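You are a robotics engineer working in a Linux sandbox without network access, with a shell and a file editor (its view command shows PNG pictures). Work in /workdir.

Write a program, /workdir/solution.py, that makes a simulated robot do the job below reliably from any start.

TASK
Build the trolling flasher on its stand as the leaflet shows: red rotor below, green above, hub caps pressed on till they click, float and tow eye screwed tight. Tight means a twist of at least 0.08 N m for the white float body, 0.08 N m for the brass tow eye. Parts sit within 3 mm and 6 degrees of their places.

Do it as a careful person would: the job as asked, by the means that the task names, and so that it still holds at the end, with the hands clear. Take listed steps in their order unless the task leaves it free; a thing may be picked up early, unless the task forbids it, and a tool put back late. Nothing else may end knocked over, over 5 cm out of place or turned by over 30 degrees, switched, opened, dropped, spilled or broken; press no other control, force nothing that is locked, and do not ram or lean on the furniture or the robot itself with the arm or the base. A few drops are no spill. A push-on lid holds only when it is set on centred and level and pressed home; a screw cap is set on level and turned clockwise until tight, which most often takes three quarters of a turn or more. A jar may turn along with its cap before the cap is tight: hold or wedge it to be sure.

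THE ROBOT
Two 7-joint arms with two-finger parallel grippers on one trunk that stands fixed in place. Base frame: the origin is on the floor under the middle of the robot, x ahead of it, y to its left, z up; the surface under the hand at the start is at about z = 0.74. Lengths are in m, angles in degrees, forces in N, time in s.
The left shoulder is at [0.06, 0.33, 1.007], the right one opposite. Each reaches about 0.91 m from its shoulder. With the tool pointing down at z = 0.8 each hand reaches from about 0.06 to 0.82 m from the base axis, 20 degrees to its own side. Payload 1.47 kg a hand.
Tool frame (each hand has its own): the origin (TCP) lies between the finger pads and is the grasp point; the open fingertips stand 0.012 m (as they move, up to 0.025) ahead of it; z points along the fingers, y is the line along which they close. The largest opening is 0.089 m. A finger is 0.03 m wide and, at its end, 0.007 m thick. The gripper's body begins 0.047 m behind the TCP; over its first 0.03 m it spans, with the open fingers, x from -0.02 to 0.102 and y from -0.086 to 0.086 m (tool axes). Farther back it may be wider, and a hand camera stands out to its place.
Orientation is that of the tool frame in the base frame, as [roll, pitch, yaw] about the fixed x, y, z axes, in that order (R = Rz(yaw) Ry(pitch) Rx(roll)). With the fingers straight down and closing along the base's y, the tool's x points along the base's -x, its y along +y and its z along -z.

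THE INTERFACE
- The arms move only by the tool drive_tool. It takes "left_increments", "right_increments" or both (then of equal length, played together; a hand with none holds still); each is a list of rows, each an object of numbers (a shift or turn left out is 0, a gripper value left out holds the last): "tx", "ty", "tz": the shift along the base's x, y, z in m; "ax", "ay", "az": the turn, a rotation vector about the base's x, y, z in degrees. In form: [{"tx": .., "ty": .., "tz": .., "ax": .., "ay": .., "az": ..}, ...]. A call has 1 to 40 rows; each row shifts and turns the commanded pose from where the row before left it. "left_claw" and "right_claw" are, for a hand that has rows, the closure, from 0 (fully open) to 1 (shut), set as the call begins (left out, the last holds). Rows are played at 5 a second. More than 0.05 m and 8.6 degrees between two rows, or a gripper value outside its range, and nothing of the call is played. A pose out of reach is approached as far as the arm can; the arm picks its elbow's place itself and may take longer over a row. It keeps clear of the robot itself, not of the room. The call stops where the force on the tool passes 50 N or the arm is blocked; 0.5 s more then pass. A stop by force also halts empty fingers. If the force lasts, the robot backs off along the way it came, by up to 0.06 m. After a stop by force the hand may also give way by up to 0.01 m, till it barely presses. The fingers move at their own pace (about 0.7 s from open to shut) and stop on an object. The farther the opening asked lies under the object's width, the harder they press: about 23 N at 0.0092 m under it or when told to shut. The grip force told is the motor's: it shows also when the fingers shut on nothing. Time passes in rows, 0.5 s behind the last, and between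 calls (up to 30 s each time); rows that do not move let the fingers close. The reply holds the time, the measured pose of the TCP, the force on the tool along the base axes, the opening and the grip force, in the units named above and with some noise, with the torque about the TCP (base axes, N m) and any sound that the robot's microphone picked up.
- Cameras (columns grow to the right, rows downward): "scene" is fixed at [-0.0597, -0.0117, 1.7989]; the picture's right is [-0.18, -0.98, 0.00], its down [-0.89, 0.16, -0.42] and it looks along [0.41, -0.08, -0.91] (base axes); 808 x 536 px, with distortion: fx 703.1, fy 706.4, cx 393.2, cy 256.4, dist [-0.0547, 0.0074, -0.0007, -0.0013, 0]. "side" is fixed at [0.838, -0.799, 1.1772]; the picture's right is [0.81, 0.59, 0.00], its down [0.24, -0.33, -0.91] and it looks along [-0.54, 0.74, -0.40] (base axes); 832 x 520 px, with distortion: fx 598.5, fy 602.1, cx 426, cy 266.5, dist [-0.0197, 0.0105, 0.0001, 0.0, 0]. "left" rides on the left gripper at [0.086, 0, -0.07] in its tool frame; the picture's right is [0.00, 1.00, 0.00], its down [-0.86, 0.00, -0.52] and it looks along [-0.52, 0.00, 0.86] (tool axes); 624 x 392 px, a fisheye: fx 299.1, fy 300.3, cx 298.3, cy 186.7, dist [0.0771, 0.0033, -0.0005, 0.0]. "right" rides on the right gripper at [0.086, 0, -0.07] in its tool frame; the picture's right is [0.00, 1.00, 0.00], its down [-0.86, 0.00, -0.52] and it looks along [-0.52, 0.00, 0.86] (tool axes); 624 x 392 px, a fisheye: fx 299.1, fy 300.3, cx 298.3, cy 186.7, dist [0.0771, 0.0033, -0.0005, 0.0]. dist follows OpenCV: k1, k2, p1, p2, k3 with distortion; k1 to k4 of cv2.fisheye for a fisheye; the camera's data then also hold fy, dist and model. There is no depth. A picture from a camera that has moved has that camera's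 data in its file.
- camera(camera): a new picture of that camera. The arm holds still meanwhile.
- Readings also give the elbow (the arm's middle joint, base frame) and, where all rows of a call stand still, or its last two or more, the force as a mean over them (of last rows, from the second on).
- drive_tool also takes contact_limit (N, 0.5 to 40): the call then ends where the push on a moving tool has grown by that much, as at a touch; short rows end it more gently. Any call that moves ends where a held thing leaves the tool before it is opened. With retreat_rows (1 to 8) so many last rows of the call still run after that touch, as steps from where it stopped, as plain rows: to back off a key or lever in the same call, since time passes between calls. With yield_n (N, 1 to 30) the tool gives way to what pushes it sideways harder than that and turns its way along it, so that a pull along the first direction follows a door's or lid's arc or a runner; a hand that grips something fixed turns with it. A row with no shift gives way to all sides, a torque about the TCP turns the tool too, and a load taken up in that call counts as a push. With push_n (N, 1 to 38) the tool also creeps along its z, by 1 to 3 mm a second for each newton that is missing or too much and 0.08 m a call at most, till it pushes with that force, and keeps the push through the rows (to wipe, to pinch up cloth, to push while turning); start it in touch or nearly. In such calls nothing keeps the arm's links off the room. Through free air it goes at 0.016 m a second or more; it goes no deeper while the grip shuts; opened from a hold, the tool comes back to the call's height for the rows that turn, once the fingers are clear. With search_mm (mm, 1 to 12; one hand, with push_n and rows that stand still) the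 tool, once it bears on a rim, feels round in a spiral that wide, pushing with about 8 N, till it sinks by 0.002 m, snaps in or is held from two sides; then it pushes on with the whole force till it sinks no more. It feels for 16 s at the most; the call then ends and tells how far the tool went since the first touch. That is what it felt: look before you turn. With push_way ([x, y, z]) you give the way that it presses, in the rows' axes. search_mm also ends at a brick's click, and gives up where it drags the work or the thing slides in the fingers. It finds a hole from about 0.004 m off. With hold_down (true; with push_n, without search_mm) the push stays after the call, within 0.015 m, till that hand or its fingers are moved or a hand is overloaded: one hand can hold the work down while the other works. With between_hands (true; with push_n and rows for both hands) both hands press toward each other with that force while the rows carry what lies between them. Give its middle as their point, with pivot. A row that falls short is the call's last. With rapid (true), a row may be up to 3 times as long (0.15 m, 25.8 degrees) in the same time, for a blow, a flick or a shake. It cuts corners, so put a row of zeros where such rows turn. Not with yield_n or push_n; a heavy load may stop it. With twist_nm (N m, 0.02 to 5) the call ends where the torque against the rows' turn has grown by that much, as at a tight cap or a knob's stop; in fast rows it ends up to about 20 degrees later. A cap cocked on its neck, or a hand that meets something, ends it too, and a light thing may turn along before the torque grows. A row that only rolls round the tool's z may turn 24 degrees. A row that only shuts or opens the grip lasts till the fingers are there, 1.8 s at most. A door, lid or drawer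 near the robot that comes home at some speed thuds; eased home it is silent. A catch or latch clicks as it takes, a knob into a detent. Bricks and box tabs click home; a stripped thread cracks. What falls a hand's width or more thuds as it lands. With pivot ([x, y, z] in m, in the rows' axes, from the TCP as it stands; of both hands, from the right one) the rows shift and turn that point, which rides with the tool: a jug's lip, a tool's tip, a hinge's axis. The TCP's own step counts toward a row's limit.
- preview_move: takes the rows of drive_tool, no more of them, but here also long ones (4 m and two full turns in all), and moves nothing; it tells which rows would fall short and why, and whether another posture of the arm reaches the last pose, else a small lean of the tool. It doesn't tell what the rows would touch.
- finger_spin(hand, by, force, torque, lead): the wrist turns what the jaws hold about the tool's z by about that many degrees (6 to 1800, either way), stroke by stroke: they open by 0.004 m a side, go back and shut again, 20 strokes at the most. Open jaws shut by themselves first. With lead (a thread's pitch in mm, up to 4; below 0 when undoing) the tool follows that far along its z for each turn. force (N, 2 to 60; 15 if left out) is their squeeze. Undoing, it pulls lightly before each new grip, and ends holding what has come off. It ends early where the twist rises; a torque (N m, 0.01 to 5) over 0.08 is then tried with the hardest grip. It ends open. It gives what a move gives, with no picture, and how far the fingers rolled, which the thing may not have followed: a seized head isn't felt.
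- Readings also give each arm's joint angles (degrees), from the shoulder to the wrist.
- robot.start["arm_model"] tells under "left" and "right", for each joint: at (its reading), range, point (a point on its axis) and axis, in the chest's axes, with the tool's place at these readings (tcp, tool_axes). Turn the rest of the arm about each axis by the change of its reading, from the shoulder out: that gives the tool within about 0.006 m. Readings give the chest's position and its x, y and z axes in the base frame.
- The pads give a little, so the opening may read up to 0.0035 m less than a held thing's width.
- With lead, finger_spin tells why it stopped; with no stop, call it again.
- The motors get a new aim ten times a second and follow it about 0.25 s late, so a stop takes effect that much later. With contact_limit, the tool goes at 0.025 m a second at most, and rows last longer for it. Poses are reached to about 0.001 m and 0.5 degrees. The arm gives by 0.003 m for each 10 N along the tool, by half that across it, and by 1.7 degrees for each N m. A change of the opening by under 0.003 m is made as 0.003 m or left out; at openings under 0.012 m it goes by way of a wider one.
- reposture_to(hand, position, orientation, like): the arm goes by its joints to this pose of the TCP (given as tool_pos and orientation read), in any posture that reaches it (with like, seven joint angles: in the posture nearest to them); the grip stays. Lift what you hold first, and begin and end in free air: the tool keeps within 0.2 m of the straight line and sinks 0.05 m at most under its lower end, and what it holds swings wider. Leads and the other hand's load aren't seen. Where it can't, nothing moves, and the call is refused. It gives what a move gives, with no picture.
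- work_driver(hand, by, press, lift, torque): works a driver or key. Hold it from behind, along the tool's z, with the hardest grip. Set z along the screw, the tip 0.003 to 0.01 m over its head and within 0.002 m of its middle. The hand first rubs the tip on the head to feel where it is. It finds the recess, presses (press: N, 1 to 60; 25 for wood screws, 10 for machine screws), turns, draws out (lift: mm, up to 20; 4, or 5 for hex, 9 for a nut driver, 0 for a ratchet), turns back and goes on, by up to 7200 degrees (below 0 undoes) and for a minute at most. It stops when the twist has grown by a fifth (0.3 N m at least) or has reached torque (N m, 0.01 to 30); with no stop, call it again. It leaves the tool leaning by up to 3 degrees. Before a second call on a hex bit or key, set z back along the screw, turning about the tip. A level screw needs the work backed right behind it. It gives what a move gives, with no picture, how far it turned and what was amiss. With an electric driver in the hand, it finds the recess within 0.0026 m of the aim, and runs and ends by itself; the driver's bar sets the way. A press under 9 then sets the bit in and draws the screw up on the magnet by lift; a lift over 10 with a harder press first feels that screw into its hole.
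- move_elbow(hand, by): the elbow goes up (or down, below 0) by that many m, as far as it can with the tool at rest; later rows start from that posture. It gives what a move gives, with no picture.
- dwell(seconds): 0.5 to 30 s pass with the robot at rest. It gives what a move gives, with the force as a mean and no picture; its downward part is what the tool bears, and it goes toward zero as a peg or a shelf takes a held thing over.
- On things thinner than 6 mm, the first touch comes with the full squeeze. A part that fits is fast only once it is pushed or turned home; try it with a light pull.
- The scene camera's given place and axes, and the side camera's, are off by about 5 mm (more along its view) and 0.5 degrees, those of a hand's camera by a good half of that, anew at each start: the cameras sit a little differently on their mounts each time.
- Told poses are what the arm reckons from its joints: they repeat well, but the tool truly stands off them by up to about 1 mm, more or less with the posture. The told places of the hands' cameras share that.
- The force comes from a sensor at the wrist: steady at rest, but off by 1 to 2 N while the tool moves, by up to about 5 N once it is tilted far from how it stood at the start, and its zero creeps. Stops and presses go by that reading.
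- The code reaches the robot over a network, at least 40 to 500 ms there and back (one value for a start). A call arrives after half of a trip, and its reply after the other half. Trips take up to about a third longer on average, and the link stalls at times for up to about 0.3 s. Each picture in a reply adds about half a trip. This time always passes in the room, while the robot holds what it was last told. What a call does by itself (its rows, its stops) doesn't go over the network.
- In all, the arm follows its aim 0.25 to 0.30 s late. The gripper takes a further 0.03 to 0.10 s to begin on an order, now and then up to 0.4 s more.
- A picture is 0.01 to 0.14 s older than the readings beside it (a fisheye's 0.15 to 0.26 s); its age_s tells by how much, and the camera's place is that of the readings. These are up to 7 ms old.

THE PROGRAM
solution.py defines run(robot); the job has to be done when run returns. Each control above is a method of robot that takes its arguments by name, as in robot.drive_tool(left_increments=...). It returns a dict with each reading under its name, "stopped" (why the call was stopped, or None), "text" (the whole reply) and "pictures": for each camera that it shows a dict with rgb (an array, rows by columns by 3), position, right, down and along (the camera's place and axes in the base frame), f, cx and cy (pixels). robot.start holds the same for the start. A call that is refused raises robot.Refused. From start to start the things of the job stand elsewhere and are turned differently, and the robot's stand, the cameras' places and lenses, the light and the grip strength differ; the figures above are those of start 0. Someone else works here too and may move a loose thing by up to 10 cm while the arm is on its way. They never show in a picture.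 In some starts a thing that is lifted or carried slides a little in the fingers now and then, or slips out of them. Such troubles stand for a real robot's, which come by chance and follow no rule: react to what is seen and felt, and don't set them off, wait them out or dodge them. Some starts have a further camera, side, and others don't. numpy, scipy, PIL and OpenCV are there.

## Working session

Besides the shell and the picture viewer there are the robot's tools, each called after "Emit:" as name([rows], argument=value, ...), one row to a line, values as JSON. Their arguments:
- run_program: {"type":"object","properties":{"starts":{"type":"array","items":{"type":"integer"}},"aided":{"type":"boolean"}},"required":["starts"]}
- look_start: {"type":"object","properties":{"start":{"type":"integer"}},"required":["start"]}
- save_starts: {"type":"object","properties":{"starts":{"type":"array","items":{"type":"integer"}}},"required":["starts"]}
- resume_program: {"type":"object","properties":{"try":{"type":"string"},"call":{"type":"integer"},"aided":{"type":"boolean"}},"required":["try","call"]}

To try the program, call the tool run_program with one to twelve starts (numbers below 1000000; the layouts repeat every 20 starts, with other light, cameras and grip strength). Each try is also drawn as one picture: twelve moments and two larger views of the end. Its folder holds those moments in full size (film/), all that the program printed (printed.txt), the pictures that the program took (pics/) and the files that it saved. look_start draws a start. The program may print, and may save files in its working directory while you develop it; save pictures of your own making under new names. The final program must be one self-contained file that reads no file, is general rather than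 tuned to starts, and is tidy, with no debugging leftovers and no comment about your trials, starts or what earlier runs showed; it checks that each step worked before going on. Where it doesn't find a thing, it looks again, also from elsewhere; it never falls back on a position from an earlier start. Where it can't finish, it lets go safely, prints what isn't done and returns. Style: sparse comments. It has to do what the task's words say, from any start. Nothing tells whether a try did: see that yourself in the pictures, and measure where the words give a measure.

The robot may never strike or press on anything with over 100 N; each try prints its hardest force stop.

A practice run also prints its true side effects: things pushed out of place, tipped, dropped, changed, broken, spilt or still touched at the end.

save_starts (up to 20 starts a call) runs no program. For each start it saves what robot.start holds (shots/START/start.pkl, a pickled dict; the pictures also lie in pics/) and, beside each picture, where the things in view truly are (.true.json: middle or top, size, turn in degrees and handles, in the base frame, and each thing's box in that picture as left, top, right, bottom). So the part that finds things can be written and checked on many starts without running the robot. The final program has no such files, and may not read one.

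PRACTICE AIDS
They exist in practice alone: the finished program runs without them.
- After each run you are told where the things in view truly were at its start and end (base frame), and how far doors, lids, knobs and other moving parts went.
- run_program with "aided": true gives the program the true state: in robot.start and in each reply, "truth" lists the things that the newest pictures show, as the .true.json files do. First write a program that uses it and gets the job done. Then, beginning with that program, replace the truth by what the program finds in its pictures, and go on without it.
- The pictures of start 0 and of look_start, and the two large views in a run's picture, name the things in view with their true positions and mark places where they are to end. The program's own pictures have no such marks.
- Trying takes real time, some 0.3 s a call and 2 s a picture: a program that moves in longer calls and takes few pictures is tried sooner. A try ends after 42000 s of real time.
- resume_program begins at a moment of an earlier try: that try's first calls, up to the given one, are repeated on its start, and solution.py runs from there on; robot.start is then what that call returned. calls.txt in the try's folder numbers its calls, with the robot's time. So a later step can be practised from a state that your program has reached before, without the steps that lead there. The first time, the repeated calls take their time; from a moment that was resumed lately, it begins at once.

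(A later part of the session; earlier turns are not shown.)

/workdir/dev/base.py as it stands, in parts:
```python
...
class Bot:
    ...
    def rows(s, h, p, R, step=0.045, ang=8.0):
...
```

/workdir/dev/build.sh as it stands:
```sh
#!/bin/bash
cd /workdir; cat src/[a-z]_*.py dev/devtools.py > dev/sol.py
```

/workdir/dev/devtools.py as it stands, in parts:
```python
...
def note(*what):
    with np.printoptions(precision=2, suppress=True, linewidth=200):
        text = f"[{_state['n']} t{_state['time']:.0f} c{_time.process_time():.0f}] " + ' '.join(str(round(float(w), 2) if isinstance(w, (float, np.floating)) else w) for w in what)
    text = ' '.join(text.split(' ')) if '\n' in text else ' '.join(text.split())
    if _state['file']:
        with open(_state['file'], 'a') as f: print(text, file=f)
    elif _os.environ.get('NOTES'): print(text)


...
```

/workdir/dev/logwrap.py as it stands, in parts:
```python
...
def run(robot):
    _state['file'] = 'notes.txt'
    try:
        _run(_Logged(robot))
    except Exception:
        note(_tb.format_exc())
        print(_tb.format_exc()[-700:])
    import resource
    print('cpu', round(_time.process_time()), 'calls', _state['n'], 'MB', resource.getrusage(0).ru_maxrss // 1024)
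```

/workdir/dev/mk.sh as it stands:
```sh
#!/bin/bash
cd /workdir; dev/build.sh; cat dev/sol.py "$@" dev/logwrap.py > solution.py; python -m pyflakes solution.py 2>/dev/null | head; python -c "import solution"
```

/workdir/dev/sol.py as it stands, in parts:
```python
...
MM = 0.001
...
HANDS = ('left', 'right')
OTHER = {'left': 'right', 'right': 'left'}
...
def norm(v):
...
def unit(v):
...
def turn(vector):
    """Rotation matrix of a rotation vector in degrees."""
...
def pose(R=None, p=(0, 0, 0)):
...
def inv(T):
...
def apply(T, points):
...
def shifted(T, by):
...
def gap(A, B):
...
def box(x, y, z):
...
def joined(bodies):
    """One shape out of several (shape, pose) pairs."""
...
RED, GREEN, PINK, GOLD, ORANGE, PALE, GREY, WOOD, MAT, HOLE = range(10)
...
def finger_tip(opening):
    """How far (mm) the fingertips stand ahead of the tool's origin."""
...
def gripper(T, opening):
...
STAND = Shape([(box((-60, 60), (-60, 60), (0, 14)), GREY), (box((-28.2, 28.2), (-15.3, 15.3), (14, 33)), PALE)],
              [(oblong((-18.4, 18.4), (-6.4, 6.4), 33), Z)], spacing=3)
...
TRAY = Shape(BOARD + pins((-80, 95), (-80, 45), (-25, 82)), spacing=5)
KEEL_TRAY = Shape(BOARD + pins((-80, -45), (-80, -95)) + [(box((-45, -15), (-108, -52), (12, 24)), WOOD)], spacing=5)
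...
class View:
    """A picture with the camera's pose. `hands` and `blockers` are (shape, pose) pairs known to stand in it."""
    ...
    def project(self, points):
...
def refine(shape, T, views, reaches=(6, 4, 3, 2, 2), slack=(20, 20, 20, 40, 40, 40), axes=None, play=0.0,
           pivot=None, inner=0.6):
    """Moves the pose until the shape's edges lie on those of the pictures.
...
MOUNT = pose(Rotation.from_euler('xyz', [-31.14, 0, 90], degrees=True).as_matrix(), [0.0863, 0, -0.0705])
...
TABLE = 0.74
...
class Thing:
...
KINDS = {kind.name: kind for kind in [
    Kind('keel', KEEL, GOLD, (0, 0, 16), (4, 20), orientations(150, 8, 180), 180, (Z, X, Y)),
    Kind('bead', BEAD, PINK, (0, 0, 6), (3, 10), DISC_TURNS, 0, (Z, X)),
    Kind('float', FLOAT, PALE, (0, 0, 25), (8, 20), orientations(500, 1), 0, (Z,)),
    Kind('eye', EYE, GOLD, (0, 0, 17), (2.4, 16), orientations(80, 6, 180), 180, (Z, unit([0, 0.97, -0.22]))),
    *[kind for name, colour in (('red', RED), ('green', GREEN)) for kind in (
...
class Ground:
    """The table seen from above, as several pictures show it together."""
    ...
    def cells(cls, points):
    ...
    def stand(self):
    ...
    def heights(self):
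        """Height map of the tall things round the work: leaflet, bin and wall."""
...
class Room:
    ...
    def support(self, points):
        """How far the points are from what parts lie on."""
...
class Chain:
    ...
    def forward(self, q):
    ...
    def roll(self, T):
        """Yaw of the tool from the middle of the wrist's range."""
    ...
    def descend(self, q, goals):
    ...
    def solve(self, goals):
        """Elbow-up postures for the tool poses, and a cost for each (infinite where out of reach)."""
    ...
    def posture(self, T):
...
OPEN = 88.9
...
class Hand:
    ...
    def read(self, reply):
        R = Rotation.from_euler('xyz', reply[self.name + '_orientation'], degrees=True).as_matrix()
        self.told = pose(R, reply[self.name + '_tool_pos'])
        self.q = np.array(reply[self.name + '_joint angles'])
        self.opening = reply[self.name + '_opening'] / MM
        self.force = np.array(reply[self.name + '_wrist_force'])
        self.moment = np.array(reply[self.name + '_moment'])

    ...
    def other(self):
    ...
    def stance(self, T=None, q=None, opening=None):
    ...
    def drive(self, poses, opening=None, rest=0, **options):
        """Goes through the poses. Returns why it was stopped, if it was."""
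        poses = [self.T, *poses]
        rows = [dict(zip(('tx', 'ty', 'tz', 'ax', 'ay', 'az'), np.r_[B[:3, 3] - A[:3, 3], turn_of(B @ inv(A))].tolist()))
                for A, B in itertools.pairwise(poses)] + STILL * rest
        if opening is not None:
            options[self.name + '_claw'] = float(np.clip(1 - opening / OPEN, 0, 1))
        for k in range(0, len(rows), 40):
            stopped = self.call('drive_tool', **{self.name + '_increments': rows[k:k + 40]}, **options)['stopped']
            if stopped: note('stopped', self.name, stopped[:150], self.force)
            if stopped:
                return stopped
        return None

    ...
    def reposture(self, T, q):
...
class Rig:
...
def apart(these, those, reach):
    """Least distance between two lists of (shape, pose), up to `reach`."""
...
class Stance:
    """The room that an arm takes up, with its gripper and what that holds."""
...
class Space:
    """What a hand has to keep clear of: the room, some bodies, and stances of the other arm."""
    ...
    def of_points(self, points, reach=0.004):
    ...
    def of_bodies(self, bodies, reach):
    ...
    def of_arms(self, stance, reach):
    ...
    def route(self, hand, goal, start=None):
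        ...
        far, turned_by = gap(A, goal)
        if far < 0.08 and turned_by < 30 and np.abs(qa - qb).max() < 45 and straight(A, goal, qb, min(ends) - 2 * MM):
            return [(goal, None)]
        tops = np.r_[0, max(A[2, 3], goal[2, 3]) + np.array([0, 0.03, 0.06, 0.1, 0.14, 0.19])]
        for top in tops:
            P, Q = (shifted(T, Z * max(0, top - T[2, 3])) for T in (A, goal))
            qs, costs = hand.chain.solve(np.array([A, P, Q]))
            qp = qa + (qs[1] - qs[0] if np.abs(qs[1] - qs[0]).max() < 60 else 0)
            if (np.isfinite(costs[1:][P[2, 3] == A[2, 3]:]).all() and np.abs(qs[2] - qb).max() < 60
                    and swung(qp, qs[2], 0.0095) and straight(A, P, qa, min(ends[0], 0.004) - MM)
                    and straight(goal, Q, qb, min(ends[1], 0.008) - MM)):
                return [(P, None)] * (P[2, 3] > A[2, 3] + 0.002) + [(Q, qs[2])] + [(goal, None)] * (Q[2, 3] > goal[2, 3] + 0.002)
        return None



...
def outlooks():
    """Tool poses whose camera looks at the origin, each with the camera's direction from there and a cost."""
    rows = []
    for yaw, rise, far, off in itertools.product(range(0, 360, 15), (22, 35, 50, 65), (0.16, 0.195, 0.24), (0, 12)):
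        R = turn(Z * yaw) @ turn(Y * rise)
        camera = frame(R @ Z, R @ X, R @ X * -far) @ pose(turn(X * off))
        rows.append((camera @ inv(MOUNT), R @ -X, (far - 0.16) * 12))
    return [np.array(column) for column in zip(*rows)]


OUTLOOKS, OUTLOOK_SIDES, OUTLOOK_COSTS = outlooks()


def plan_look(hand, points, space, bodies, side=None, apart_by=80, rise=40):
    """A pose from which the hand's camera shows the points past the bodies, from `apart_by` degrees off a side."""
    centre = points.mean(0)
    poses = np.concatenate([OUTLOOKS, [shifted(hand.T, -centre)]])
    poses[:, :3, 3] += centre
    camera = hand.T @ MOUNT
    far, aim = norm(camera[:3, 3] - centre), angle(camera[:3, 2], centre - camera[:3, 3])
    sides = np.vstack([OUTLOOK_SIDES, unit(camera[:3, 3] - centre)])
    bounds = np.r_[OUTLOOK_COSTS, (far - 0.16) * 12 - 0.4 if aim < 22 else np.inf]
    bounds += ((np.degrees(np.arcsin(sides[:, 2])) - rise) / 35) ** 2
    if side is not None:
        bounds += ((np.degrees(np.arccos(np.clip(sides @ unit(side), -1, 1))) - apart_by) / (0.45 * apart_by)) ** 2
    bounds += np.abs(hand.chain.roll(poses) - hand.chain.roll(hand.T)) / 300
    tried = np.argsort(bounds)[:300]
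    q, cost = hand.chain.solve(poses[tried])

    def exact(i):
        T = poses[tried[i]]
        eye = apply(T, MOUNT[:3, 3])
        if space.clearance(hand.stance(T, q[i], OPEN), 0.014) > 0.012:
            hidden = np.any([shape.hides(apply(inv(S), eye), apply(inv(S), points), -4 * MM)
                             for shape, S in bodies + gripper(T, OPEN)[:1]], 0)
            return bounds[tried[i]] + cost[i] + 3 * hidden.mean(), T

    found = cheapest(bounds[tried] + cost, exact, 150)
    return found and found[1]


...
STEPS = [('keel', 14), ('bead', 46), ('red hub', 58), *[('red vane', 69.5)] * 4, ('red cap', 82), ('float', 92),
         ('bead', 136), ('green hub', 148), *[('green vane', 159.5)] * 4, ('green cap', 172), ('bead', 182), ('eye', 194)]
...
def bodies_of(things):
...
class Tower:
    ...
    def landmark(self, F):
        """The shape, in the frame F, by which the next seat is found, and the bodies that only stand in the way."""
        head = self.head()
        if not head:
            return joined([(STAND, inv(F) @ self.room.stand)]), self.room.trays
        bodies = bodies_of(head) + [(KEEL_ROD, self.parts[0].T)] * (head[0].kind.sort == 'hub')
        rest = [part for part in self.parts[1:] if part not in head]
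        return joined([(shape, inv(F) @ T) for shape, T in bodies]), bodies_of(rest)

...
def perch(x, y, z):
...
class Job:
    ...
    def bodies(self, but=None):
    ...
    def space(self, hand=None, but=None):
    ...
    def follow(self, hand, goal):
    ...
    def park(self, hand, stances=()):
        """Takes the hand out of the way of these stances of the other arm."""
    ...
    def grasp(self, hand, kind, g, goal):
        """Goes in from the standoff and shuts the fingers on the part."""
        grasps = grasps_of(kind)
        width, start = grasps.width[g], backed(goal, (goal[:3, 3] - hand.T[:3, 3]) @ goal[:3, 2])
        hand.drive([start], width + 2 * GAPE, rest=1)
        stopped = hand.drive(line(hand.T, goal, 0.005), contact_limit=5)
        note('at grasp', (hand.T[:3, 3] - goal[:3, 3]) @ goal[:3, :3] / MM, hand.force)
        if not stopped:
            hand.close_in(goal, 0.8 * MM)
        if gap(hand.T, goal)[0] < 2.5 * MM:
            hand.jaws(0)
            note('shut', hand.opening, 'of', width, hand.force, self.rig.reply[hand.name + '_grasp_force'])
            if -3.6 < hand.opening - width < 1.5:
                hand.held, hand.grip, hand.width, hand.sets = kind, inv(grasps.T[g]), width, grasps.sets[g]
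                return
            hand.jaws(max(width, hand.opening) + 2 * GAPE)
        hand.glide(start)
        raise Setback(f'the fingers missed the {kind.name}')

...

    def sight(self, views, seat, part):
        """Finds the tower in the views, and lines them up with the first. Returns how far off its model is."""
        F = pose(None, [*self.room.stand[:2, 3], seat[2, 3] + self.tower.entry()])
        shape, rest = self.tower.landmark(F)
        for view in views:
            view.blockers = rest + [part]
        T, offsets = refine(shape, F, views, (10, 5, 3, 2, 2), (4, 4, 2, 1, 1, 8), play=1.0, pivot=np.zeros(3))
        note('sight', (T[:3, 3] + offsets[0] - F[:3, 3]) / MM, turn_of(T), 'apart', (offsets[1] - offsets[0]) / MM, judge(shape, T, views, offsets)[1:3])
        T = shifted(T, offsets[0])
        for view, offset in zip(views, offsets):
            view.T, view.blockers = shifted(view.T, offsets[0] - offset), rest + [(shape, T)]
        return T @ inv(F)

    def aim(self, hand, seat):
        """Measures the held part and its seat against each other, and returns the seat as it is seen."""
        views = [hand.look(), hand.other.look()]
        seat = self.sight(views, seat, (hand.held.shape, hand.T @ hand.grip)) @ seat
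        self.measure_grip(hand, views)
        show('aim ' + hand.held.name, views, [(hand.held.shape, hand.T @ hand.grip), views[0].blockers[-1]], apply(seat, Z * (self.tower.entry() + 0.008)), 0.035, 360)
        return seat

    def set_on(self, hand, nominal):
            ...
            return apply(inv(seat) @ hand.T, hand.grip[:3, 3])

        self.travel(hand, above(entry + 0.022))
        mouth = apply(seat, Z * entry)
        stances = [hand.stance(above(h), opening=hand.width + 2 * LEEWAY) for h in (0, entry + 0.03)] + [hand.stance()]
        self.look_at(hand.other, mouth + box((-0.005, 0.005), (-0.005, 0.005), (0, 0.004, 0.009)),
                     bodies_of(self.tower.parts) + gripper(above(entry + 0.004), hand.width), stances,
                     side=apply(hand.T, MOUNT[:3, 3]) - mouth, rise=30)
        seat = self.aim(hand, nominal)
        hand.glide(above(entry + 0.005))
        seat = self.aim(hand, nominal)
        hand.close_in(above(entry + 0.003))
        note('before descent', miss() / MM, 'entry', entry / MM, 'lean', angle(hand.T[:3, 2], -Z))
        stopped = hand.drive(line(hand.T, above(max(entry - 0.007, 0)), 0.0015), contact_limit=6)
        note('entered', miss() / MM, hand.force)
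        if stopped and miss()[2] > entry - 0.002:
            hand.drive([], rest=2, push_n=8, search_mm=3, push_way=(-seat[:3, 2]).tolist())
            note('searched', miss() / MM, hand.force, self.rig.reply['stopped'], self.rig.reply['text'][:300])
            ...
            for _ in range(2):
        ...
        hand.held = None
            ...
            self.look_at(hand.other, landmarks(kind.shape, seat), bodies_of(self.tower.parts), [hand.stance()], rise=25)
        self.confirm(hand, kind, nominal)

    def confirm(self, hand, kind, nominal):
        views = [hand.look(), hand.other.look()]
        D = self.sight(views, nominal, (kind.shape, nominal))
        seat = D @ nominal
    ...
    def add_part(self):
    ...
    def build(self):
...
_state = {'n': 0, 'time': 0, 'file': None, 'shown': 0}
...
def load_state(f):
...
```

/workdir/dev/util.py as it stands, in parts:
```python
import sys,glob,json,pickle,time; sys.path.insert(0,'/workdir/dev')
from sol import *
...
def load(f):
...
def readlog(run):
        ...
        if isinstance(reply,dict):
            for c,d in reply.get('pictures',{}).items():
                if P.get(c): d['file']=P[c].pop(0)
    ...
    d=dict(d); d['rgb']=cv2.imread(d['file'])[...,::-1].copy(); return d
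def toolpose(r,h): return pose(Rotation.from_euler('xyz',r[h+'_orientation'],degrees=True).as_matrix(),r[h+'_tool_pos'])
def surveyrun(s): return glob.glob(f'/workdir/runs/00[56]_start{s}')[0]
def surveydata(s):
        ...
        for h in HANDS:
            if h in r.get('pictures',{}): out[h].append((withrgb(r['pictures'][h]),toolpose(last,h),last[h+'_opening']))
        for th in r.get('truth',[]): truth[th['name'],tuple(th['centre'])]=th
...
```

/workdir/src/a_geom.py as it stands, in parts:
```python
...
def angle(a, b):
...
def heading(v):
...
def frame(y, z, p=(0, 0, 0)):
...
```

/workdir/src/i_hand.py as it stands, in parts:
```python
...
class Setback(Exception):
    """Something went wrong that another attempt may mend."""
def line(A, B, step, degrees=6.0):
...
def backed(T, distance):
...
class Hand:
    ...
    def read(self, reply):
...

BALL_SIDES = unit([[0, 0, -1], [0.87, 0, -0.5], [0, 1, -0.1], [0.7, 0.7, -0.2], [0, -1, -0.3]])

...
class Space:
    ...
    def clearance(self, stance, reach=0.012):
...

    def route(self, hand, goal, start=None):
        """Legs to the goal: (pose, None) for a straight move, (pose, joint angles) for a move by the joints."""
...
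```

```bash
cd /workdir && sed -i 's/np.isfinite(costs\[1:\]\[P\[2, 3\] == A\[2, 3\]:\]).all()/np.isfinite(costs[1 if top > A[2, 3] else 2:]).all()/' src/i_hand.py && cat > dev/mock.py <<'E'
import sys; sys.path.insert(0,'/workdir/dev')
from util import *
import sol, copy
RGB={RED:(150,35,30),GREEN:(35,110,55),PINK:(190,70,105),GOLD:(160,125,35),ORANGE:(200,110,50),PALE:(185,178,168),GREY:(48,46,44),WOOD:(170,135,92),MAT:(80,94,79)}
class Refused(Exception): pass
class Mock:
    Refused=Refused
    def __init__(s,n,seed=0):
        s.start=pickle.load(open(f'/workdir/shots/{n}/start.pkl','rb')); s.room,s.things=load_state(f'/workdir/tmp/world{n}.pkl')
        keep=[]
        for k in KINDS.values(): keep+=sorted([t for t in s.things if t.kind is k],key=lambda t:-t.merit)[:sum(a==k.name for a,_ in STEPS)]
        s.things=keep
        s.chain={h:x.chain for h,x in Rig(s).hands.items()}; s.rng=np.random.default_rng(seed)
        s.q={h:np.array(s.start[h+'_joint angles']) for h in HANDS}; s.T={h:toolpose(s.start,h) for h in HANDS}
        s.o={h:88.9 for h in HANDS}; s.held={h:None for h in HANDS}; s.t=0; s.n=0; s.pics=0; s.rays={}; s.worst=(9,'')
    def reply(s,stopped=None,**k):
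        s.n+=1; sol._state['n']=s.n; sol._state['time']=s.t
        r={'stopped':stopped,'text':'','time':s.t,'sound':'click'}
        for h in HANDS:
            r.update({h+'_tool_pos':s.T[h][:3,3].copy(),h+'_orientation':Rotation.from_matrix(s.T[h][:3,:3]).as_euler('xyz',degrees=True),h+'_joint angles':s.q[h].copy(),
                      h+'_opening':s.o[h]*MM,h+'_wrist_force':np.zeros(3),h+'_moment':np.zeros(3),h+'_grasp_force':0})
        return {**r,**k}
    def put(s,h,T):
        s.T[h]=T
        if s.held[h]: s.held[h][0].T=T@s.held[h][1]
    def audit(s,h,what):
        held=[x[0] for x in s.held.values() if x]; o=OTHER[h]
        sp=Space(s.room,bodies_of(t for t in s.things if t not in held))
        st=Stance(s.chain[h],s.T[h],s.q[h],s.o[h]); so=Stance(s.chain[o],s.T[o],s.q[o],s.o[o])
        c=min(sp.of_bodies(st.bodies,0.005),apart(st.bodies,so.bodies,0.005),Space(s.room,[],[so]).of_arms(st,0.005)+0.01)
        if c<-0.8*MM: print('  HIT',s.n,h,what,round(c/MM,1))
    def floor(s,h):
        t=s.held[h][0]; low=apply(t.T,t.shape.vertices)[:,2].min()
        if norm((t.T[:3,3]-s.room.stand[:3,3])[:2])<0.025 and t.T[2,2]>0.98:
            hs=[z for n,z in STEPS if n==t.kind.name and not (t.kind.sort=='bead' and any(x is not t and x.kind is t.kind and abs(x.T[2,3]+0.006*x.T[2,2]-0.006-TABLE-z*MM)<0.003 and norm((x.T-s.room.stand)[:2,3])<0.01 for x in s.things))]
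            return t.T[2,3]-TABLE-(min(hs)+4*(t.kind.sort in('float','eye')))*MM
        return s.room.support(apply(t.T,t.shape.vertices)).min()
    def drive_tool(s,**k):
        h=next(h for h in HANDS if h+'_increments' in k); rows=k[h+'_increments']; assert 1<=len(rows)<=40; stopped=None
        if h+'_claw' in k:
            o=88.9*(1-k[h+'_claw']); s.t+=0.6
            if s.held[h] and o>s.o[h]+1: s.held[h]=None
            if o<s.o[h] and not s.held[h]:
                for t in s.things:
                    p=apply(inv(s.T[h])@t.T,t.shape.cloud)/MM; tip=finger_tip(o); p=p[(abs(p[:,0])<14.7)&(p[:,2]<tip-1.2)&(p[:,2]>tip-40)&(abs(p[:,1])<s.o[h]/2)]
                    if len(p)>2 and np.ptp(p[:,1])>o:
                        o=np.ptp(p[:,1])-0.5
                        if not s.held[OTHER[h]]: t.T=shifted(t.T,-s.T[h][:3,1]*(p[:,1].max()+p[:,1].min())/2*MM)
                        s.held[h]=(t,inv(s.T[h])@t.T); break
            if not(s.held[h] and o<s.o[h]-20 and False): s.o[h]=o
        for r in rows:
            d=np.array([r.get(a,0) for a in('tx','ty','tz','ax','ay','az')],float); assert norm(d[:3])<=0.05 and (norm(d[3:])<=8.6 or norm(d[3:])<=24 and abs(unit(d[3:])@s.T[h][:3,2])>0.999),d
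            T=pose(turn(d[3:])@s.T[h][:3,:3],s.T[h][:3,3]+d[:3]); q,c=s.chain[h].descend(s.q[h][None],T[None]); s.t+=0.2
            if gap(s.chain[h].forward(q)[0][0],T)[0]>0.006: print('  REACH',s.n,h); break
            s.q[h]=q[0]; s.put(h,T); s.audit(h,'rows')
            if s.held[h] and 'contact_limit' in k and d[2]<0 and s.floor(h)<0: s.put(h,shifted(T,-Z*s.floor(h))); stopped='touch'; break
        s.t+=0.6; return s.reply(stopped)
    def reposture_to(s,hand,position,orientation,like):
        a,b=s.q[hand],np.array(like); s.t+=1.1+abs(a-b).max()/55
        for f in np.linspace(0,1,12)[1:-1]:
            s.q[hand]=a+f*(b-a); s.put(hand,s.chain[hand].forward(s.q[hand][None])[0][0]); s.audit(hand,'swing')
        s.q[hand]=b; s.put(hand,pose(Rotation.from_euler('xyz',orientation,degrees=True).as_matrix(),np.array(position)+s.rng.normal(size=3)*0.0003)); return s.reply()
    def finger_spin(s,hand,**k):
        if s.held[hand]:
            s.put(hand,shifted(s.T[hand],-Z*(s.floor(hand)+0.004))); s.held[hand]=None; s.o[hand]+=8
        s.t+=10; return s.reply('tight')
    def dwell(s,seconds): s.t+=seconds; return s.reply()
    def camera(s,camera):
        p=dict(s.start['pictures'][camera]); s.pics+=1; s.t+=0.25
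        if camera in HANDS:
            C=s.T[camera]@MOUNT; p.update(position=C[:3,3],right=C[:3,0],down=C[:3,1],along=C[:3,2])
        v=View(p); W,H=v.size
        if camera not in s.rays: s.rays[camera]=(v.rays(np.dstack(np.meshgrid(np.arange(W),np.arange(H))))@v.T[:3,:3]).astype(np.float32)
        rays=s.rays[camera]@v.T[:3,:3].T.astype(np.float32); depth=np.where(rays[...,2]<-0.01,(TABLE-v.eye[2])/np.minimum(rays[...,2],-0.01),9); im=np.zeros((H,W,3),np.float32)+RGB[MAT]
        P=v.eye+rays*depth[...,None]; im[(s.room.heights[Ground.cells(P)]>TABLE)|(depth>2)]=(170,160,150)
        for shape,T in s.room.fixtures+bodies_of(s.things)+[b for h in HANDS for b in gripper(s.T[h],s.o[h])[:2 if h==camera else 3]]:
            eye=apply(inv(T),v.eye); ends=np.r_[shape.starts,len(shape.planes)]
            for k,(V,c) in enumerate(shape.solids):
                V=apply(T,V)
                if ((V-v.eye)@v.T[:3,2]).min()<0.02: continue
                uv=v.project(np.vstack([V,(V+np.roll(V,1,0))/2,(V+np.roll(V,2,0))/2])); lo=np.maximum(uv.min(0)-6,0).astype(int); hi=np.minimum(uv.max(0)+7,v.size).astype(int)
                if (hi<=lo).any(): continue
                box_=np.s_[lo[1]:hi[1],lo[0]:hi[0]]; r=rays[box_]@T[:3,:3].astype(np.float32); pl=shape.planes[ends[k]:ends[k+1]].astype(np.float32)
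                sl=r@pl[:,:3].T; t=-(pl[:,:3]@eye.astype(np.float32)+pl[:,3])/np.where(sl==0,1e-9,sl); e=np.where(sl<0,t,0); i=e.argmax(-1); e=e.max(-1); hit=(e<np.where(sl<0,9,t).min(-1))&(e<depth[box_])&(e>0)
                n=pl[i[hit],:3]; col=np.array(RGB[c])*(0.75+0.3*(n@T[:3,:3].T)@unit([0.4,0.25,0.9]))[:,None]
                pt=eye+r[hit]*e[hit][:,None]
                for loop,side in shape.rims:
                    L=loop*MM; ins=(abs((pt-L[0])@side)<1e-4)&(np.cross(np.roll(L,1,0)-L,pt[:,None]-L)@side*np.sign(np.cross(L[-1]-L[0],L.mean(0)-L[0])@side)>0).all(1); col[ins]*=0.4
                im[box_][hit]=col; depth[box_][hit]=e[hit]
        p['rgb']=(cv2.GaussianBlur(im,(0,0),0.6)+s.rng.normal(size=im.shape)*1.5).clip(0,255).astype(np.uint8); s.n+=1
        return {'pictures':{camera:p},'stopped':None}
if __name__=='__main__':
    import os,shutil
    for n in map(int,sys.argv[1:]):
        d=f'/workdir/tmp/mock{n}'; shutil.rmtree(d,ignore_errors=True); os.makedirs(d); os.chdir(d); sol._state['file']='notes.txt'
        if not os.environ.get('SHOW'): sol.show=lambda *a,**k:None
        m=Mock(n); job=Job(m); t0=time.process_time()
        if not os.environ.get('SURVEY'):
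            def survey():
                job.room=job.tower.room=job.room or copy.deepcopy(m.room,{id(x):x for x in(TRAY,KEEL_TRAY)}); job.surveys+=1
                job.loose=[Thing(t.kind,t.T.copy(),t.lie,t.merit) for t in m.things if norm((t.T-m.room.stand)[:2,3])>0.025]
            job.survey=survey
            for h in job.hands: T=perch(0.42,0.38*h.side,0.97); h.reposture(T,h.chain.posture(T))
        print('start',n,end=' ')
        job.build(); print('  sim',round(m.t),'calls',m.n,'pics',m.pics,'cpu',round(time.process_time()-t0))
        os.system('grep -h SETBACK notes.txt | head -5')
E
dev/mk.sh; export OMP_NUM_THREADS=1; (SURVEY=1 SHOW=1 timeout 550 python dev/mock.py 3 2>&1 | tail -20) & (timeout 550 python dev/mock.py 5 2>&1 | tail -20); wait
```

```text
  File "/workdir/dev/sol.py", line 1950, in add_part
    hand = next((hand for hand in self.hands if hand.held), None) or self.fetch(ends)
                                                                     ~~~~~~~~~~^^^^^^
  File "/workdir/dev/sol.py", line 1801, in fetch
    views = self.examine(thing)
  File "/workdir/dev/sol.py", line 1742, in examine
    self.look_at(hand, landmarks(thing.shape, thing.T), self.bodies(thing), side=side, apart_by=45, rise=55)
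    ~~~~~~~~~~~~^^^^^^^^^^^^^^^^^^^^^^^^^^^^^^^^^^^^^^^^^^^^^^^^^^^^^^^^^^^^^^^^^^^^^^^^^^^^^^^^^^^^^^^^^^^^
  File "/workdir/dev/sol.py", line 1674, in look_at
    self.travel(hand, goal)
    ~~~~~~~~~~~^^^^^^^^^^^^
  File "/workdir/dev/sol.py", line 1641, in travel
    if gap(hand.T, goal) < (0.3 * MM, 0) or self.follow(hand, goal):
                                            ~~~~~~~~~~~^^^^^^^^^^^^
  File "/workdir/dev/sol.py", line 1623, in follow
    legs = self.space(hand).route(hand, goal)
  File "/workdir/dev/sol.py", line 1260, in route
    return [(P, None)] * (P[2, 3] > A[2, 3] + 0.002) + [(Q, qs[2])] + [(goal, None)] * (Q[2, 3] > goal[2, 3] + 0.002)
           ~~~~~~~~~~~~^~~~~~~~~~~~~~~~~~~~~~~~~~~~~
TypeError: can't multiply sequence by non-int of type 'numpy.bool'
start 3 Traceback (most recent call last):
  File "/workdir/dev/mock.py", line 105, in <module>
    job.build(); print('  sim',round(m.t),'calls',m.n,'pics',m.pics,'cpu',round(time.process_time()-t0))
    ~~~~~~~~~^^
  File "/workdir/dev/sol.py", line 1964, in build
    self.survey()
    ~~~~~~~~~~~^^
  File "/workdir/dev/sol.py", line 1715, in survey
    self.travel(hand, goal)
    ~~~~~~~~~~~^^^^^^^^^^^^
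  File "/workdir/dev/sol.py", line 1641, in travel
    if gap(hand.T, goal) < (0.3 * MM, 0) or self.follow(hand, goal):
                                            ~~~~~~~~~~~^^^^^^^^^^^^
  File "/workdir/dev/sol.py", line 1623, in follow
    legs = self.space(hand).route(hand, goal)
  File "/workdir/dev/sol.py", line 1260, in route
    return [(P, None)] * (P[2, 3] > A[2, 3] + 0.002) + [(Q, qs[2])] + [(goal, None)] * (Q[2, 3] > goal[2, 3] + 0.002)
           ~~~~~~~~~~~~^~~~~~~~~~~~~~~~~~~~~~~~~~~~~
TypeError: can't multiply sequence by non-int of type 'numpy.bool'
```

```bash
cd /workdir && python - <<'E'
f='src/i_hand.py'; s=open(f).read()
s=s.replace("                return [(P, None)] * (P[2, 3] > A[2, 3] + 0.002) + [(Q, qs[2])] + [(goal, None)] * (Q[2, 3] > goal[2, 3] + 0.002)",
"                return [(P, None)] * bool(top > A[2, 3] + MM) + [(Q, qs[2])] + [(goal, None)] * bool(top > goal[2, 3])")
open(f,'w').write(s)
E
cat > dev/sub.py <<'E'
def sub(f,a,b,n=1):
    f='/workdir/src/'+[x for x in __import__('os').listdir('/workdir/src') if x.startswith(f+'_')][0] if len(f)==1 else f
    s=open(f).read(); assert s.count(a)>=1,(f,a); open(f,'w').write(s.replace(a,b) if n==0 else s.replace(a,b,n))
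E
dev/mk.sh; export OMP_NUM_THREADS=1; (SURVEY=1 SHOW=1 timeout 550 python dev/mock.py 3 2>&1 | tail -12 | cut -c1-200) & (timeout 550 python dev/mock.py 5 2>&1 | tail -12| cut -c1-200); wait
```

```text
[15 t26 c3] SETBACK there is no place to look from
[16 t27 c3] SETBACK there is no place to look from
[16 t27 c3] SETBACK there is no place to look from
start 5 built 0
  sim 29 calls 17 pics 4 cpu 3
[43 t47 c25] SETBACK there is no place to look from
[44 t48 c26] SETBACK there is no place to look from
[44 t48 c26] SETBACK there is no place to look from
start 3 built 0
  sim 51 calls 46 pics 20 cpu 25
```

```bash
cd /workdir && cut -c1-200 tmp/mock5/notes.txt | head -14; cat > tmp/x.py <<'E'
import sys; sys.path.insert(0,'dev')
from mock import *
orig=sol.plan_look
def pl(hand,points,space,bodies,**k):
    r=orig(hand,points,space,bodies,**k)
    if r is None:
        c=points.mean(0); P=OUTLOOKS.copy(); P[:,:3,3]+=c; q,cost=hand.chain.solve(P); print('ik ok',np.isfinite(cost).sum(),len(P))
        for i in np.flatnonzero(np.isfinite(cost))[::40]:
            st=hand.stance(P[i],q[i],OPEN); print(round(heading(OUTLOOK_SIDES[i])),OUTLOOK_SIDES[i,2].round(2),OUTLOOK_COSTS[i].round(1),'lean',round(angle(P[i,:3,2],-Z)),'arms',round(space.of_arms(st,0.05)/MM),'bodies',round(space.of_bodies(st.bodies,0.05)/MM),'other',round(apart(st.bodies,space.others[0].bodies,0.05)/MM))
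        sys.exit()
    return r
sol.plan_look=pl
m=Mock(5); job=Job(m); job.room=job.tower.room=m.room; job.loose=[Thing(t.kind,t.T.copy(),t.lie,t.merit) for t in m.things]
for h in job.hands: T=perch(0.42,0.38*h.side,0.97); h.reposture(T,h.chain.posture(T))
job.add_part()
E
OMP_NUM_THREADS=1 python tmp/x.py
```

```text
[2 t7 c1] ======== step 0 keel
[6 t13 c2] examined keel flat 1371.71 moved [0.03 0.01 0.03] tilt 0.14 0.18 (np.float64(0.9911448890339412), np.float64(0.9265638248369221))
[6 t13 c2] plan 0.31 left width 12 q 0.31 lean 0.18 hand over False
[8 t15 c3] last look [0.01 0.1 0.12] 0.06 (np.float64(0.994642580166222), np.float64(0.9284024265587516))
[11 t20 c3] at grasp [0. 0. 0.] [0. 0. 0.]
[12 t21 c3] shut 11.57 of 12 [0. 0. 0.] 0
[13 t22 c3] grip left [-0.23 -0. 0.26] [-0.04 0.52 -0.1 ] judge 0.98 0.89 opening 11.57
[15 t26 c3] SETBACK there is no place to look from
[15 t26 c3] ======== step 0 keel
[16 t27 c3] SETBACK there is no place to look from
[16 t27 c3] ======== step 0 keel
[16 t27 c3] SETBACK there is no place to look from
ik ok 506 576
180 0.37 0.0 lean 37 arms 20 bodies 41 other -4
-165 0.77 1.0 lean 9 arms -49 bodies 50 other -23
-120 0.77 0.4 lean 9 arms -17 bodies 50 other -42
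-90 0.57 0.0 lean 24 arms 21 bodies 50 other -25
-75 0.91 1.0 lean 6 arms -41 bodies 50 other -31
-45 0.77 0.4 lean 9 arms -42 bodies 50 other -42
-15 0.57 0.4 lean 12 arms -54 bodies 41 other -16
15 0.77 0.0 lean 9 arms -92 bodies 50 other -40
45 0.91 0.0 lean 6 arms -48 bodies 50 other -37
75 0.91 0.4 lean 18 arms -19 bodies 50 other -40
105 0.77 0.4 lean 9 arms -97 bodies 50 other -41
135 0.57 0.0 lean 24 arms -74 bodies 50 other -25
150 0.91 1.0 lean 6 arms -50 bodies 50 other -31
```

```bash
cd /workdir && python - <<'E'
import sys; sys.path.insert(0,'dev')
from sub import sub
sub('j',"""    for yaw, rise, far, off in itertools.product(range(0, 360, 15), (22, 35, 50, 65), (0.16, 0.195, 0.24), (0, 12)):
        R = turn(Z * yaw) @ turn(Y * rise)
        camera = frame(R @ Z, R @ X, R @ X * -far) @ pose(turn(X * off))
        rows.append((camera @ inv(MOUNT), R @ -X, (far - 0.16) * 12))
""","""    for yaw, rise, far, roll, off in itertools.product(range(0, 360, 15), (12, 22, 35, 50, 65), (0.15, 0.18, 0.22, 0.28),
                                                       (-50, 0, 50), (-20, -5, 10)):
        R = turn(Z * yaw) @ turn(Y * rise)
        T = frame(R @ Z, R @ X, R @ X * -far) @ pose(turn(Z * roll) @ turn(X * off)) @ inv(MOUNT)
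        rows.append((T, R @ -X, (far - 0.15) * 14 + (angle(T[:3, 2], -Z) / 75) ** 2))
""")
sub('j',"""OUTLOOKS, OUTLOOK_SIDES, OUTLOOK_COSTS = outlooks()
""","""OUTLOOKS, OUTLOOK_SIDES, OUTLOOK_COSTS = outlooks()
OUTERMOST = np.vstack([box((-15, 15), (-50, 50), (12,)), box((0,), (-80, 80), (-45,)), box((-22, 32), (-53, 53), (-47, -110)),
                       box((-57, 104), (0,), (-85,))]) * MM
""")
sub('j',"(far - 0.16) * 12 - 0.4 if aim < 22","(far - 0.15) * 14 if aim < 24")
sub('j',"""    tried = np.argsort(bounds)[:300]
""","""    tried = np.flatnonzero(bounds < bounds.min() + 6)
    around = Space(space.room, space.bodies + [body for other in space.others for body in other.bodies[1:]])
    corners = OUTERMOST @ poses[tried, :3, :3].transpose(0, 2, 1) + poses[tried, None, :3, 3]
    bounds[tried[around.of_points(corners, 0.02).min(1) < 0.018]] = np.inf
    bounds += 2 * np.maximum(0, (hand.chain.shoulder - centre)[:2] @ unit(poses[:, :3, 2] + Z)[:, :2].T) * (1 + poses[:, 2, 2])
    tried = np.argsort(bounds)[:300]
""")
E
python - <<'E'
import sys; sys.path.insert(0,'/workdir/dev')
from sub import sub
sub('j',"    bounds += 2 * np.maximum(0, (hand.chain.shoulder - centre)[:2] @ unit(poses[:, :3, 2] + Z)[:, :2].T) * (1 + poses[:, 2, 2])\n","    bounds += 2 * np.maximum(0, poses[:, :2, 2] @ unit(hand.chain.shoulder - centre)[:2])\n")
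E
cat > tmp/y.py <<'E'
import sys; sys.path.insert(0,'dev')
from util import *
i=np.flatnonzero((abs(OUTLOOK_SIDES[:,1])<1e-6)&(OUTLOOK_SIDES[:,0]<0)&(abs(OUTLOOK_SIDES[:,2]-np.sin(np.radians(22)))<1e-6))[9:18]
for k in i:
    C=OUTLOOKS[k]@MOUNT; print(OUTLOOKS[k,:3,3],round(angle(OUTLOOKS[k,:3,2],-Z)),apply(inv(C),np.zeros(3)))
E
dev/mk.sh; export OMP_NUM_THREADS=1; python tmp/y.py; (SURVEY=1 SHOW=1 timeout 550 python dev/mock.py 3 2>&1 | tail -12 | cut -c1-200) & (timeout 550 python dev/mock.py 5 2>&1 | tail -12| cut -c1-200); wait
```

```text
[-0.07   0.054  0.078] 61 [-0.    -0.062  0.169]
[-0.062  0.036  0.057] 53 [-0.    -0.016  0.179]
[-0.061  0.014  0.037] 48 [0.    0.031 0.177]
[-0.061 -0.     0.101] 57 [-0.    -0.062  0.169]
[-0.056 -0.     0.073] 42 [-0.    -0.016  0.179]
[-0.058 -0.     0.044] 27 [-0.     0.031  0.177]
[-0.07  -0.054  0.078] 61 [-0.    -0.062  0.169]
[-0.062 -0.036  0.057] 53 [-0.    -0.016  0.179]
[-0.061 -0.014  0.037] 48 [-0.     0.031  0.177]
  HIT 57 left rows -1.5
  HIT 79 left rows -12.8
  HIT 79 left rows -25.6
  HIT 79 left rows -23.4
  HIT 79 left rows -17.3
  HIT 79 left rows -2.7
  HIT 84 left rows -1.6
  HIT 84 left rows -2.5
  HIT 84 left rows -3.5
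  HIT 85 left rows -2.9
built 3
  sim 128 calls 91 pics 30 cpu 15
  File "/workdir/dev/sol.py", line 1102, in drive
    stopped = self.call('drive_tool', **{self.name + '_increments': rows[k:k + 40]}, **options)['stopped']
              ~~~~~~~~~^^^^^^^^^^^^^^^^^^^^^^^^^^^^^^^^^^^^^^^^^^^^^^^^^^^^^^^^^^^^^^^^^^^^^^^^
  File "/workdir/dev/sol.py", line 1087, in call
    reply = self.rig.call(name, **arguments)
  File "/workdir/dev/sol.py", line 1158, in call
    self.reply = reply = getattr(self.robot, name)(**arguments)
                         ~~~~~~~~~~~~~~~~~~~~~~~~~^^^^^^^^^^^^^
  File "/workdir/dev/mock.py", line 52, in drive_tool
    d=np.array([r.get(a,0) for a in('tx','ty','tz','ax','ay','az')],float); assert norm(d[:3])<=0.05 and (norm(d[3:])<=8.6 or norm(d[3:])<=24 and abs(unit(d[3:])@s.T[h][:3,2])>0.999),d
                                                                                   ^^^^^^^^^^^^^^^^^^^^^^^^^^^^^^^^^^^^^^^^^^^^^^^^^^^^^^^^^^^^^^^^^^^^^^^^^^^^^^^^^^^^^^^^^^^^^^^^^^^
AssertionError: [ 0.179  0.141  0.083 47.677 -8.087 70.026]
```

```bash
cd /workdir && cut -c1-170 tmp/mock5/notes.txt | tail -12;  cut -c1-170 tmp/mock3/notes.txt | tail -28
```

```text
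[87 t125 c13] ======== step 3 red vane
[91 t128 c14] making way for left
[91 t128 c14] by way of the park left
[91 t128 c14] SETBACK the left hand has no free way
[91 t128 c14] ======== step 3 red vane
[91 t128 c15] making way for left
[91 t128 c15] by way of the park left
[91 t128 c15] SETBACK the left hand has no free way
[91 t128 c15] ======== step 3 red vane
[91 t128 c16] making way for left
[91 t128 c16] by way of the park left
[91 t128 c16] SETBACK the left hand has no free way
[147 t186 c40] ======== step 4 red vane
[153 t193 c42] examined red vane seated 1453.26 moved [-0.08 -0.3 0.06] tilt 0.83 0.63 (np.float64(0.9858016986781363), np.float64(0.7897510388687237))
[153 t193 c42] plan 2.27 left width 12 q 1.1 lean 19.37 hand over False
[155 t195 c42] last look [0.47 0.32 0.14] 0.08 (np.float64(0.9810875821737876), np.float64(0.8648622616644285))
[158 t200 c42] at grasp [0. 0. 0.] [0. 0. 0.]
[159 t201 c42] shut 11.5 of 12 [0. 0. 0.] 0
[160 t202 c42] grip left [-0.03 -0. -0.01] [ 0.03 -0.1 0.01] judge 1.0 0.86 opening 11.5
[163 t206 c43] sight [0.5 1.11 0.3 ] [-1.11 1.88 0.14] apart [-0.57 -0.19 -0.28] (np.float64(0.9886263821197565), np.float64(0.7641279839413103))
[163 t206 c43] grip left [-0.01 -0.06 0. ] [-0.36 -0.12 0.17] judge 0.99 0.75 opening 11.5
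[166 t208 c43] sight [0.52 1.12 0.26] [-1.12 1.98 0.1 ] apart [-0.58 -0.18 -0.26] (np.float64(0.9891658640581338), np.float64(0.8035348934797414))
[166 t208 c43] grip left [-0.02 -0.07 0.05] [-0.02 -0.09 0.04] judge 0.99 0.72 opening 11.5
[169 t209 c43] before descent [-0.01 0.01 13.3 ] entry 10.0 lean 21.95
[170 t211 c43] entered [0. 0. 3.] [0. 0. 0.]
[171 t212 c43] stopped left touch [0. 0. 0.]
[171 t212 c43] down [-0.02 -0. 0.95] [0. 0. 0.]
[173 t214 c44] sight [0.48 1.07 0.23] [-1.1 1.99 0.08] apart [-0.59 -0.04 -0.18] (np.float64(0.9877982046604205), np.float64(0.7655251839030308))
[173 t214 c44] placed red vane [-0.02 0.03 0.83] [-0.15 -0.21 0.02] (np.float64(0.9928509676560973), np.float64(0.6984060199257306))
[173 t214 c44] ======== step 5 red vane
[181 t223 c45] examined red vane free 963.9 moved [-0.38 0.56 -0.47] tilt 70.65 71.65 (np.float64(0.9798836548336247), np.float64(0.7675948665502696))
[181 t223 c45] plan 6.21 left width 1 q 1.08 lean 51.85 hand over True
[183 t227 c45] last look [ 0.28 -0.69 -0.58] 0.08 (np.float64(0.9805053006401312), np.float64(0.8112450483466481))
[186 t232 c45] at grasp [0. 0. 0.] [0. 0. 0.]
[187 t233 c45] shut 0.56 of 1 [0. 0. 0.] 0
[188 t234 c45] grip left [ 0.07 -0.08 -0.08] [0.2 0.31 0.11] judge 1.0 0.88 opening 0.56
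[188 t234 c46] hand over 2.03 width 12 q 1.12 at [0.34 0.27 0.83]
[190 t236 c46] making way for right
[191 t239 c46] by way of the park right
[193 t244 c46] seen by taker [ 0.2 -0.03 -0.05] 0.08 (np.float64(0.9985134381493043), np.float64(0.9103155901202237))
```

```bash
cd /workdir && cut -c1-170 tmp/mock5/notes.txt | grep -E '^\[(5|6|7|8)[0-9] ' | head -30
```

```text
[51 t74 c8] sight [-0.17 0.02 -0.19] [ 0.06 -0.16 0.19] apart [ 0.39 -0.13 0.15] (np.float64(0.63402290382691), np.float64(0.6825552406169428))
[51 t74 c8] grip left [-0.04 -0.02 0.02] [-0.02 -0.08 -0.01] judge 1.0 0.91 opening 14.26
[54 t75 c8] before descent [ 0.01 0.04 58.31] entry 55.0 lean 0.83
[55 t77 c9] entered [ 0. -0. 48.] [0. 0. 0.]
[56 t81 c9] stopped left touch [0. 0. 0.]
[56 t81 c9] down [-0.01 -0. 0.15] [0. 0. 0.]
[58 t84 c9] sight [-2.09 0.5 -1.91] [-0.11 -1.06 0.17] apart [-2.21 -0.54 -3.77] (np.float64(0.47055765161266744), np.float64(0.6398292928323027))
[58 t84 c9] placed bead [-3.15 -0.52 5.59] [-0.52 -3.09 0.26] (np.float64(0.8801827053263385), np.float64(0.5866015342582126))
[58 t84 c9] ======== step 2 red hub
[65 t92 c11] examined red hub free 2298.66 moved [-0.15 0.09 -0.22] tilt 24.69 24.66 (np.float64(0.9998187031042843), np.float64(0.8480167577274967))
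[65 t92 c11] plan 1.78 left width 56 q 1.35 lean 8.98 hand over False
[67 t94 c12] last look [ 0.02 -0.14 0. ] 0.1 (np.float64(0.9999801660986622), np.float64(0.8285488139100754))
[70 t98 c12] at grasp [0. 0. 0.] [0. 0. 0.]
[71 t100 c12] shut 55.47 of 56 [0. 0. 0.] 0
[72 t101 c12] grip left [ 0.04 -0.02 -0.13] [-0.01 0.03 -0. ] judge 1.0 0.83 opening 55.47
[72 t101 c12] making way for left
[75 t107 c12] making way for right
[77 t112 c12] sight [ 0.82 -0.13 0.24] [-0.22 -0.39 0.89] apart [-0.12 0.1 -0.01] (np.float64(0.6511269506304149), np.float64(0.6395061553893745))
[77 t112 c12] grip left [-0.02 -0.01 0.02] [-0.01 0.03 0. ] judge 1.0 0.89 opening 55.47
[80 t116 c13] sight [ 1.23 -0.43 0.07] [0.05 0.1 0.33] apart [-0.02 0.01 0.04] (np.float64(0.6605123882488702), np.float64(0.6390459949658696))
[80 t116 c13] grip left [ 0.08 0. -0.07] [ 0.01 -0.09 -0.04] judge 1.0 0.94 opening 55.47
[83 t118 c13] before descent [-0.04 -0.06 46.33] entry 43.0 lean 30.01
[84 t120 c13] entered [ 0. 0. 36.] [0. 0. 0.]
[85 t123 c13] stopped left touch [0. 0. 0.]
[85 t123 c13] down [-0. -0. -0.11] [0. 0. 0.]
[87 t125 c13] sight [0.82 0.47 3.99] [0.34 0.06 0.28] apart [ 1.16 -1.87 1.14] (np.float64(0.49315193481279995), np.float64(0.5160647712846033))
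[87 t125 c13] placed red hub [-0.05 -0.13 -5.03] [-0.06 -0.06 0.05] (np.float64(0.9928355346755318), np.float64(0.5928723970669684))
[87 t125 c13] ======== step 3 red vane
```

```bash
cd /workdir && python - <<'E'
import sys; sys.path.insert(0,'dev')
from sub import sub
s=open('src/i_hand.py').read(); a=s.index("    def route(self")
s=s[:a]+'''    def route(self, hand, goal):
        """Legs to the goal: (pose, None) for a straight move, (pose, joint angles) for a move by the joints."""
        ends = hand.T, goal
        ways = np.array([[shifted(backed(T, back), Z * rise) for back, rise in WAYS_OUT] for T in ends])
        qs, costs = (a.reshape(2, len(WAYS_OUT), -1) for a in hand.chain.solve(ways.reshape(-1, 4, 4)))
        usable = np.isfinite(costs[..., 0]) & (np.abs(qs - qs[:, :1]).max(2) < 60)
        if not usable[1, 0]:
            return None
        qs[0], usable[0, 0] = hand.q + qs[0] - qs[0, 0], True
        margins = [self.clearance(hand.stance(T, q)) for T, q in zip(ends, qs[:, 0])]
        if margins[1] < MM:
            return None

        def straight(P, Q, q, margin):
            return all(self.clearance(hand.stance(T, q)) > margin for T in line(P, Q, 0.012))

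        @functools.cache
        def leads_out(end, k):
            return (self.clearance(hand.stance(ways[end, k], qs[end, k])) > 0.01
                    and straight(ends[end], ways[end, k], qs[end, k], min(margins[end], 0.005) - MM))

        def swung(qa, qb):
            count = int(np.abs((qb - qa) * [1, 1, 1, 1, 0.6, 0.6, 0.4]).max() / 2.5) + 3
            steps = np.linspace(qa, qb, count)
            poses = hand.chain.forward(steps)[0]
            points = poses[:, :3, 3]
            stray = np.linalg.norm(points - np.linspace(points[0], points[-1], count), axis=1).max()
            if stray > 0.18 or points[:, 2].min() < points[[0, -1], 2].min() - 0.04:
                return False
            order = np.argsort(np.arange(1, count - 1) * 0.618 % 1) + 1
            return all(self.clearance(hand.stance(poses[k], steps[k])) > 0.009 for k in order)

        far, turned_by = gap(*ends)
        if (far < 0.08 and turned_by < 30 and np.abs(hand.q - qs[1, 0]).max() < 45
                and straight(*ends, qs[1, 0], min(margins) - 2 * MM)):
            return [(goal, None)]
        detours = np.where(usable, np.linalg.norm(WAYS_OUT, axis=1) + 0.06 * WAYS_OUT.any(1), np.inf)
        for a, b in sorted(itertools.product(*map(np.flatnonzero, usable)), key=lambda k: detours[0, k[0]] + detours[1, k[1]]):
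            if leads_out(0, a) and leads_out(1, b) and swung(qs[0, a], qs[1, b]):
                return [(ways[0, a], None)] * bool(a) + [(ways[1, b], qs[1, b])] + [(goal, None)] * bool(b)
        return None

'''
s=s.replace("BALL_SIDES = ","""# Straight moves by which a hand gets into free air: back along its fingers, and up.
WAYS_OUT = np.array([(0, 0), (0, 0.03), (0.04, 0), (0, 0.07), (0.09, 0), (0, 0.12), (0.08, 0.08), (0, 0.18)])
BALL_SIDES = """)
open('src/i_hand.py','w').write(s)
sub('l',"""        if gap(hand.T, goal) < (0.3 * MM, 0) or self.follow(hand, goal):
            return
        q = hand.chain.posture(goal)
        if q is not None:
            note('making way for', hand.name)
            self.park(hand.other, [hand.stance(goal, q)])
            if self.follow(hand, goal):
                return
            note('by way of the park', hand.name)
            self.park(hand)
            if self.follow(hand, goal):
                return
        raise Setback(f'the {hand.name} hand has no free way')
""","""        \"\"\"Takes the hand to the goal. The other makes way if it has to and holds nothing.\"\"\"
        if gap(hand.T, goal)[0] < 0.3 * MM and gap(hand.T, goal)[1] < 0.3 or self.follow(hand, goal):
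            return
        q = hand.chain.posture(goal)
        if q is not None and not hand.other.held:
            note('making way for', hand.name)
            self.park(hand.other, [hand.stance(goal, q)])
            if self.follow(hand, goal):
                return
        note('by way of the park', hand.name)
        self.park(hand, [hand.other.stance()])
        if not self.follow(hand, goal):
            raise Setback(f'the {hand.name} hand has no free way')
""")
sub('k',"return joined([(shape, inv(F) @ T) for shape, T in bodies]), bodies_of(rest)","return joined([(shape, inv(F) @ T) for shape, T in bodies]), bodies_of(rest) + [(STAND, self.room.stand)]")
sub('l',"T, offsets = refine(shape, F, views, (10, 5, 3, 2, 2), (4, 4, 2, 1, 1, 8), play=1.0, pivot=np.zeros(3))",
"T, offsets = refine(shape, F if known is None else known @ F, views, (10, 5, 3, 2, 2) if known is None else (5, 3, 2, 2),\n                            (4, 4, 1, 1, 1, 8) if known is None else (1.5, 1.5, 0.5, 1, 1, 8), play=1.0, pivot=np.zeros(3))")
sub('l',"def sight(self, views, seat, part):","def sight(self, views, seat, part, known=None):")
sub('l',"""    def aim(self, hand, seat):""","    def aim(self, hand, seat, known=None):")
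sub('l',"seat = self.sight(views, seat, (hand.held.shape, hand.T @ hand.grip)) @ seat","seat = self.sight(views, seat, (hand.held.shape, hand.T @ hand.grip), known) @ seat")
sub('l',"""        seat = self.aim(hand, nominal)
        hand.close_in""","""        seat = self.aim(hand, nominal, seat @ inv(nominal))
        hand.close_in""")
sub('l',"self.confirm(hand, kind, nominal)","self.confirm(hand, kind, nominal, seat)")
sub('l',"def confirm(self, hand, kind, nominal):","def confirm(self, hand, kind, nominal, seat):")
sub('l',"D = self.sight(views, nominal, (kind.shape, nominal))","D = self.sight(views, nominal, (kind.shape, seat), seat @ inv(nominal))")
sub('dev/devtools.py',"text = ' '.join(text.split(' '))","text = text.replace('np.float64', '')\n    text = __import__('re').sub(r'(\\.\\d\\d)\\d+', r'\\1', text)\n    text = ' '.join(text.split(' '))")
E
dev/mk.sh; export OMP_NUM_THREADS=1; (SURVEY=1 SHOW=1 timeout 550 python dev/mock.py 3 2>&1 | tail -12 | cut -c1-200) & (timeout 550 python dev/mock.py 5 2>&1 | tail -12| cut -c1-200); wait
```

```text
[45 t62 c8] SETBACK the right hand has no free way
[45 t62 c9] SETBACK the right hand has no free way
[45 t62 c9] SETBACK the right hand has no free way
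start 5 built 1
  sim 64 calls 46 pics 14 cpu 8
[44 t48 c25] SETBACK the right hand has no free way
[45 t49 c25] SETBACK the right hand has no free way
[45 t49 c25] SETBACK the right hand has no free way
start 3 built 0
  sim 51 calls 46 pics 20 cpu 24
```

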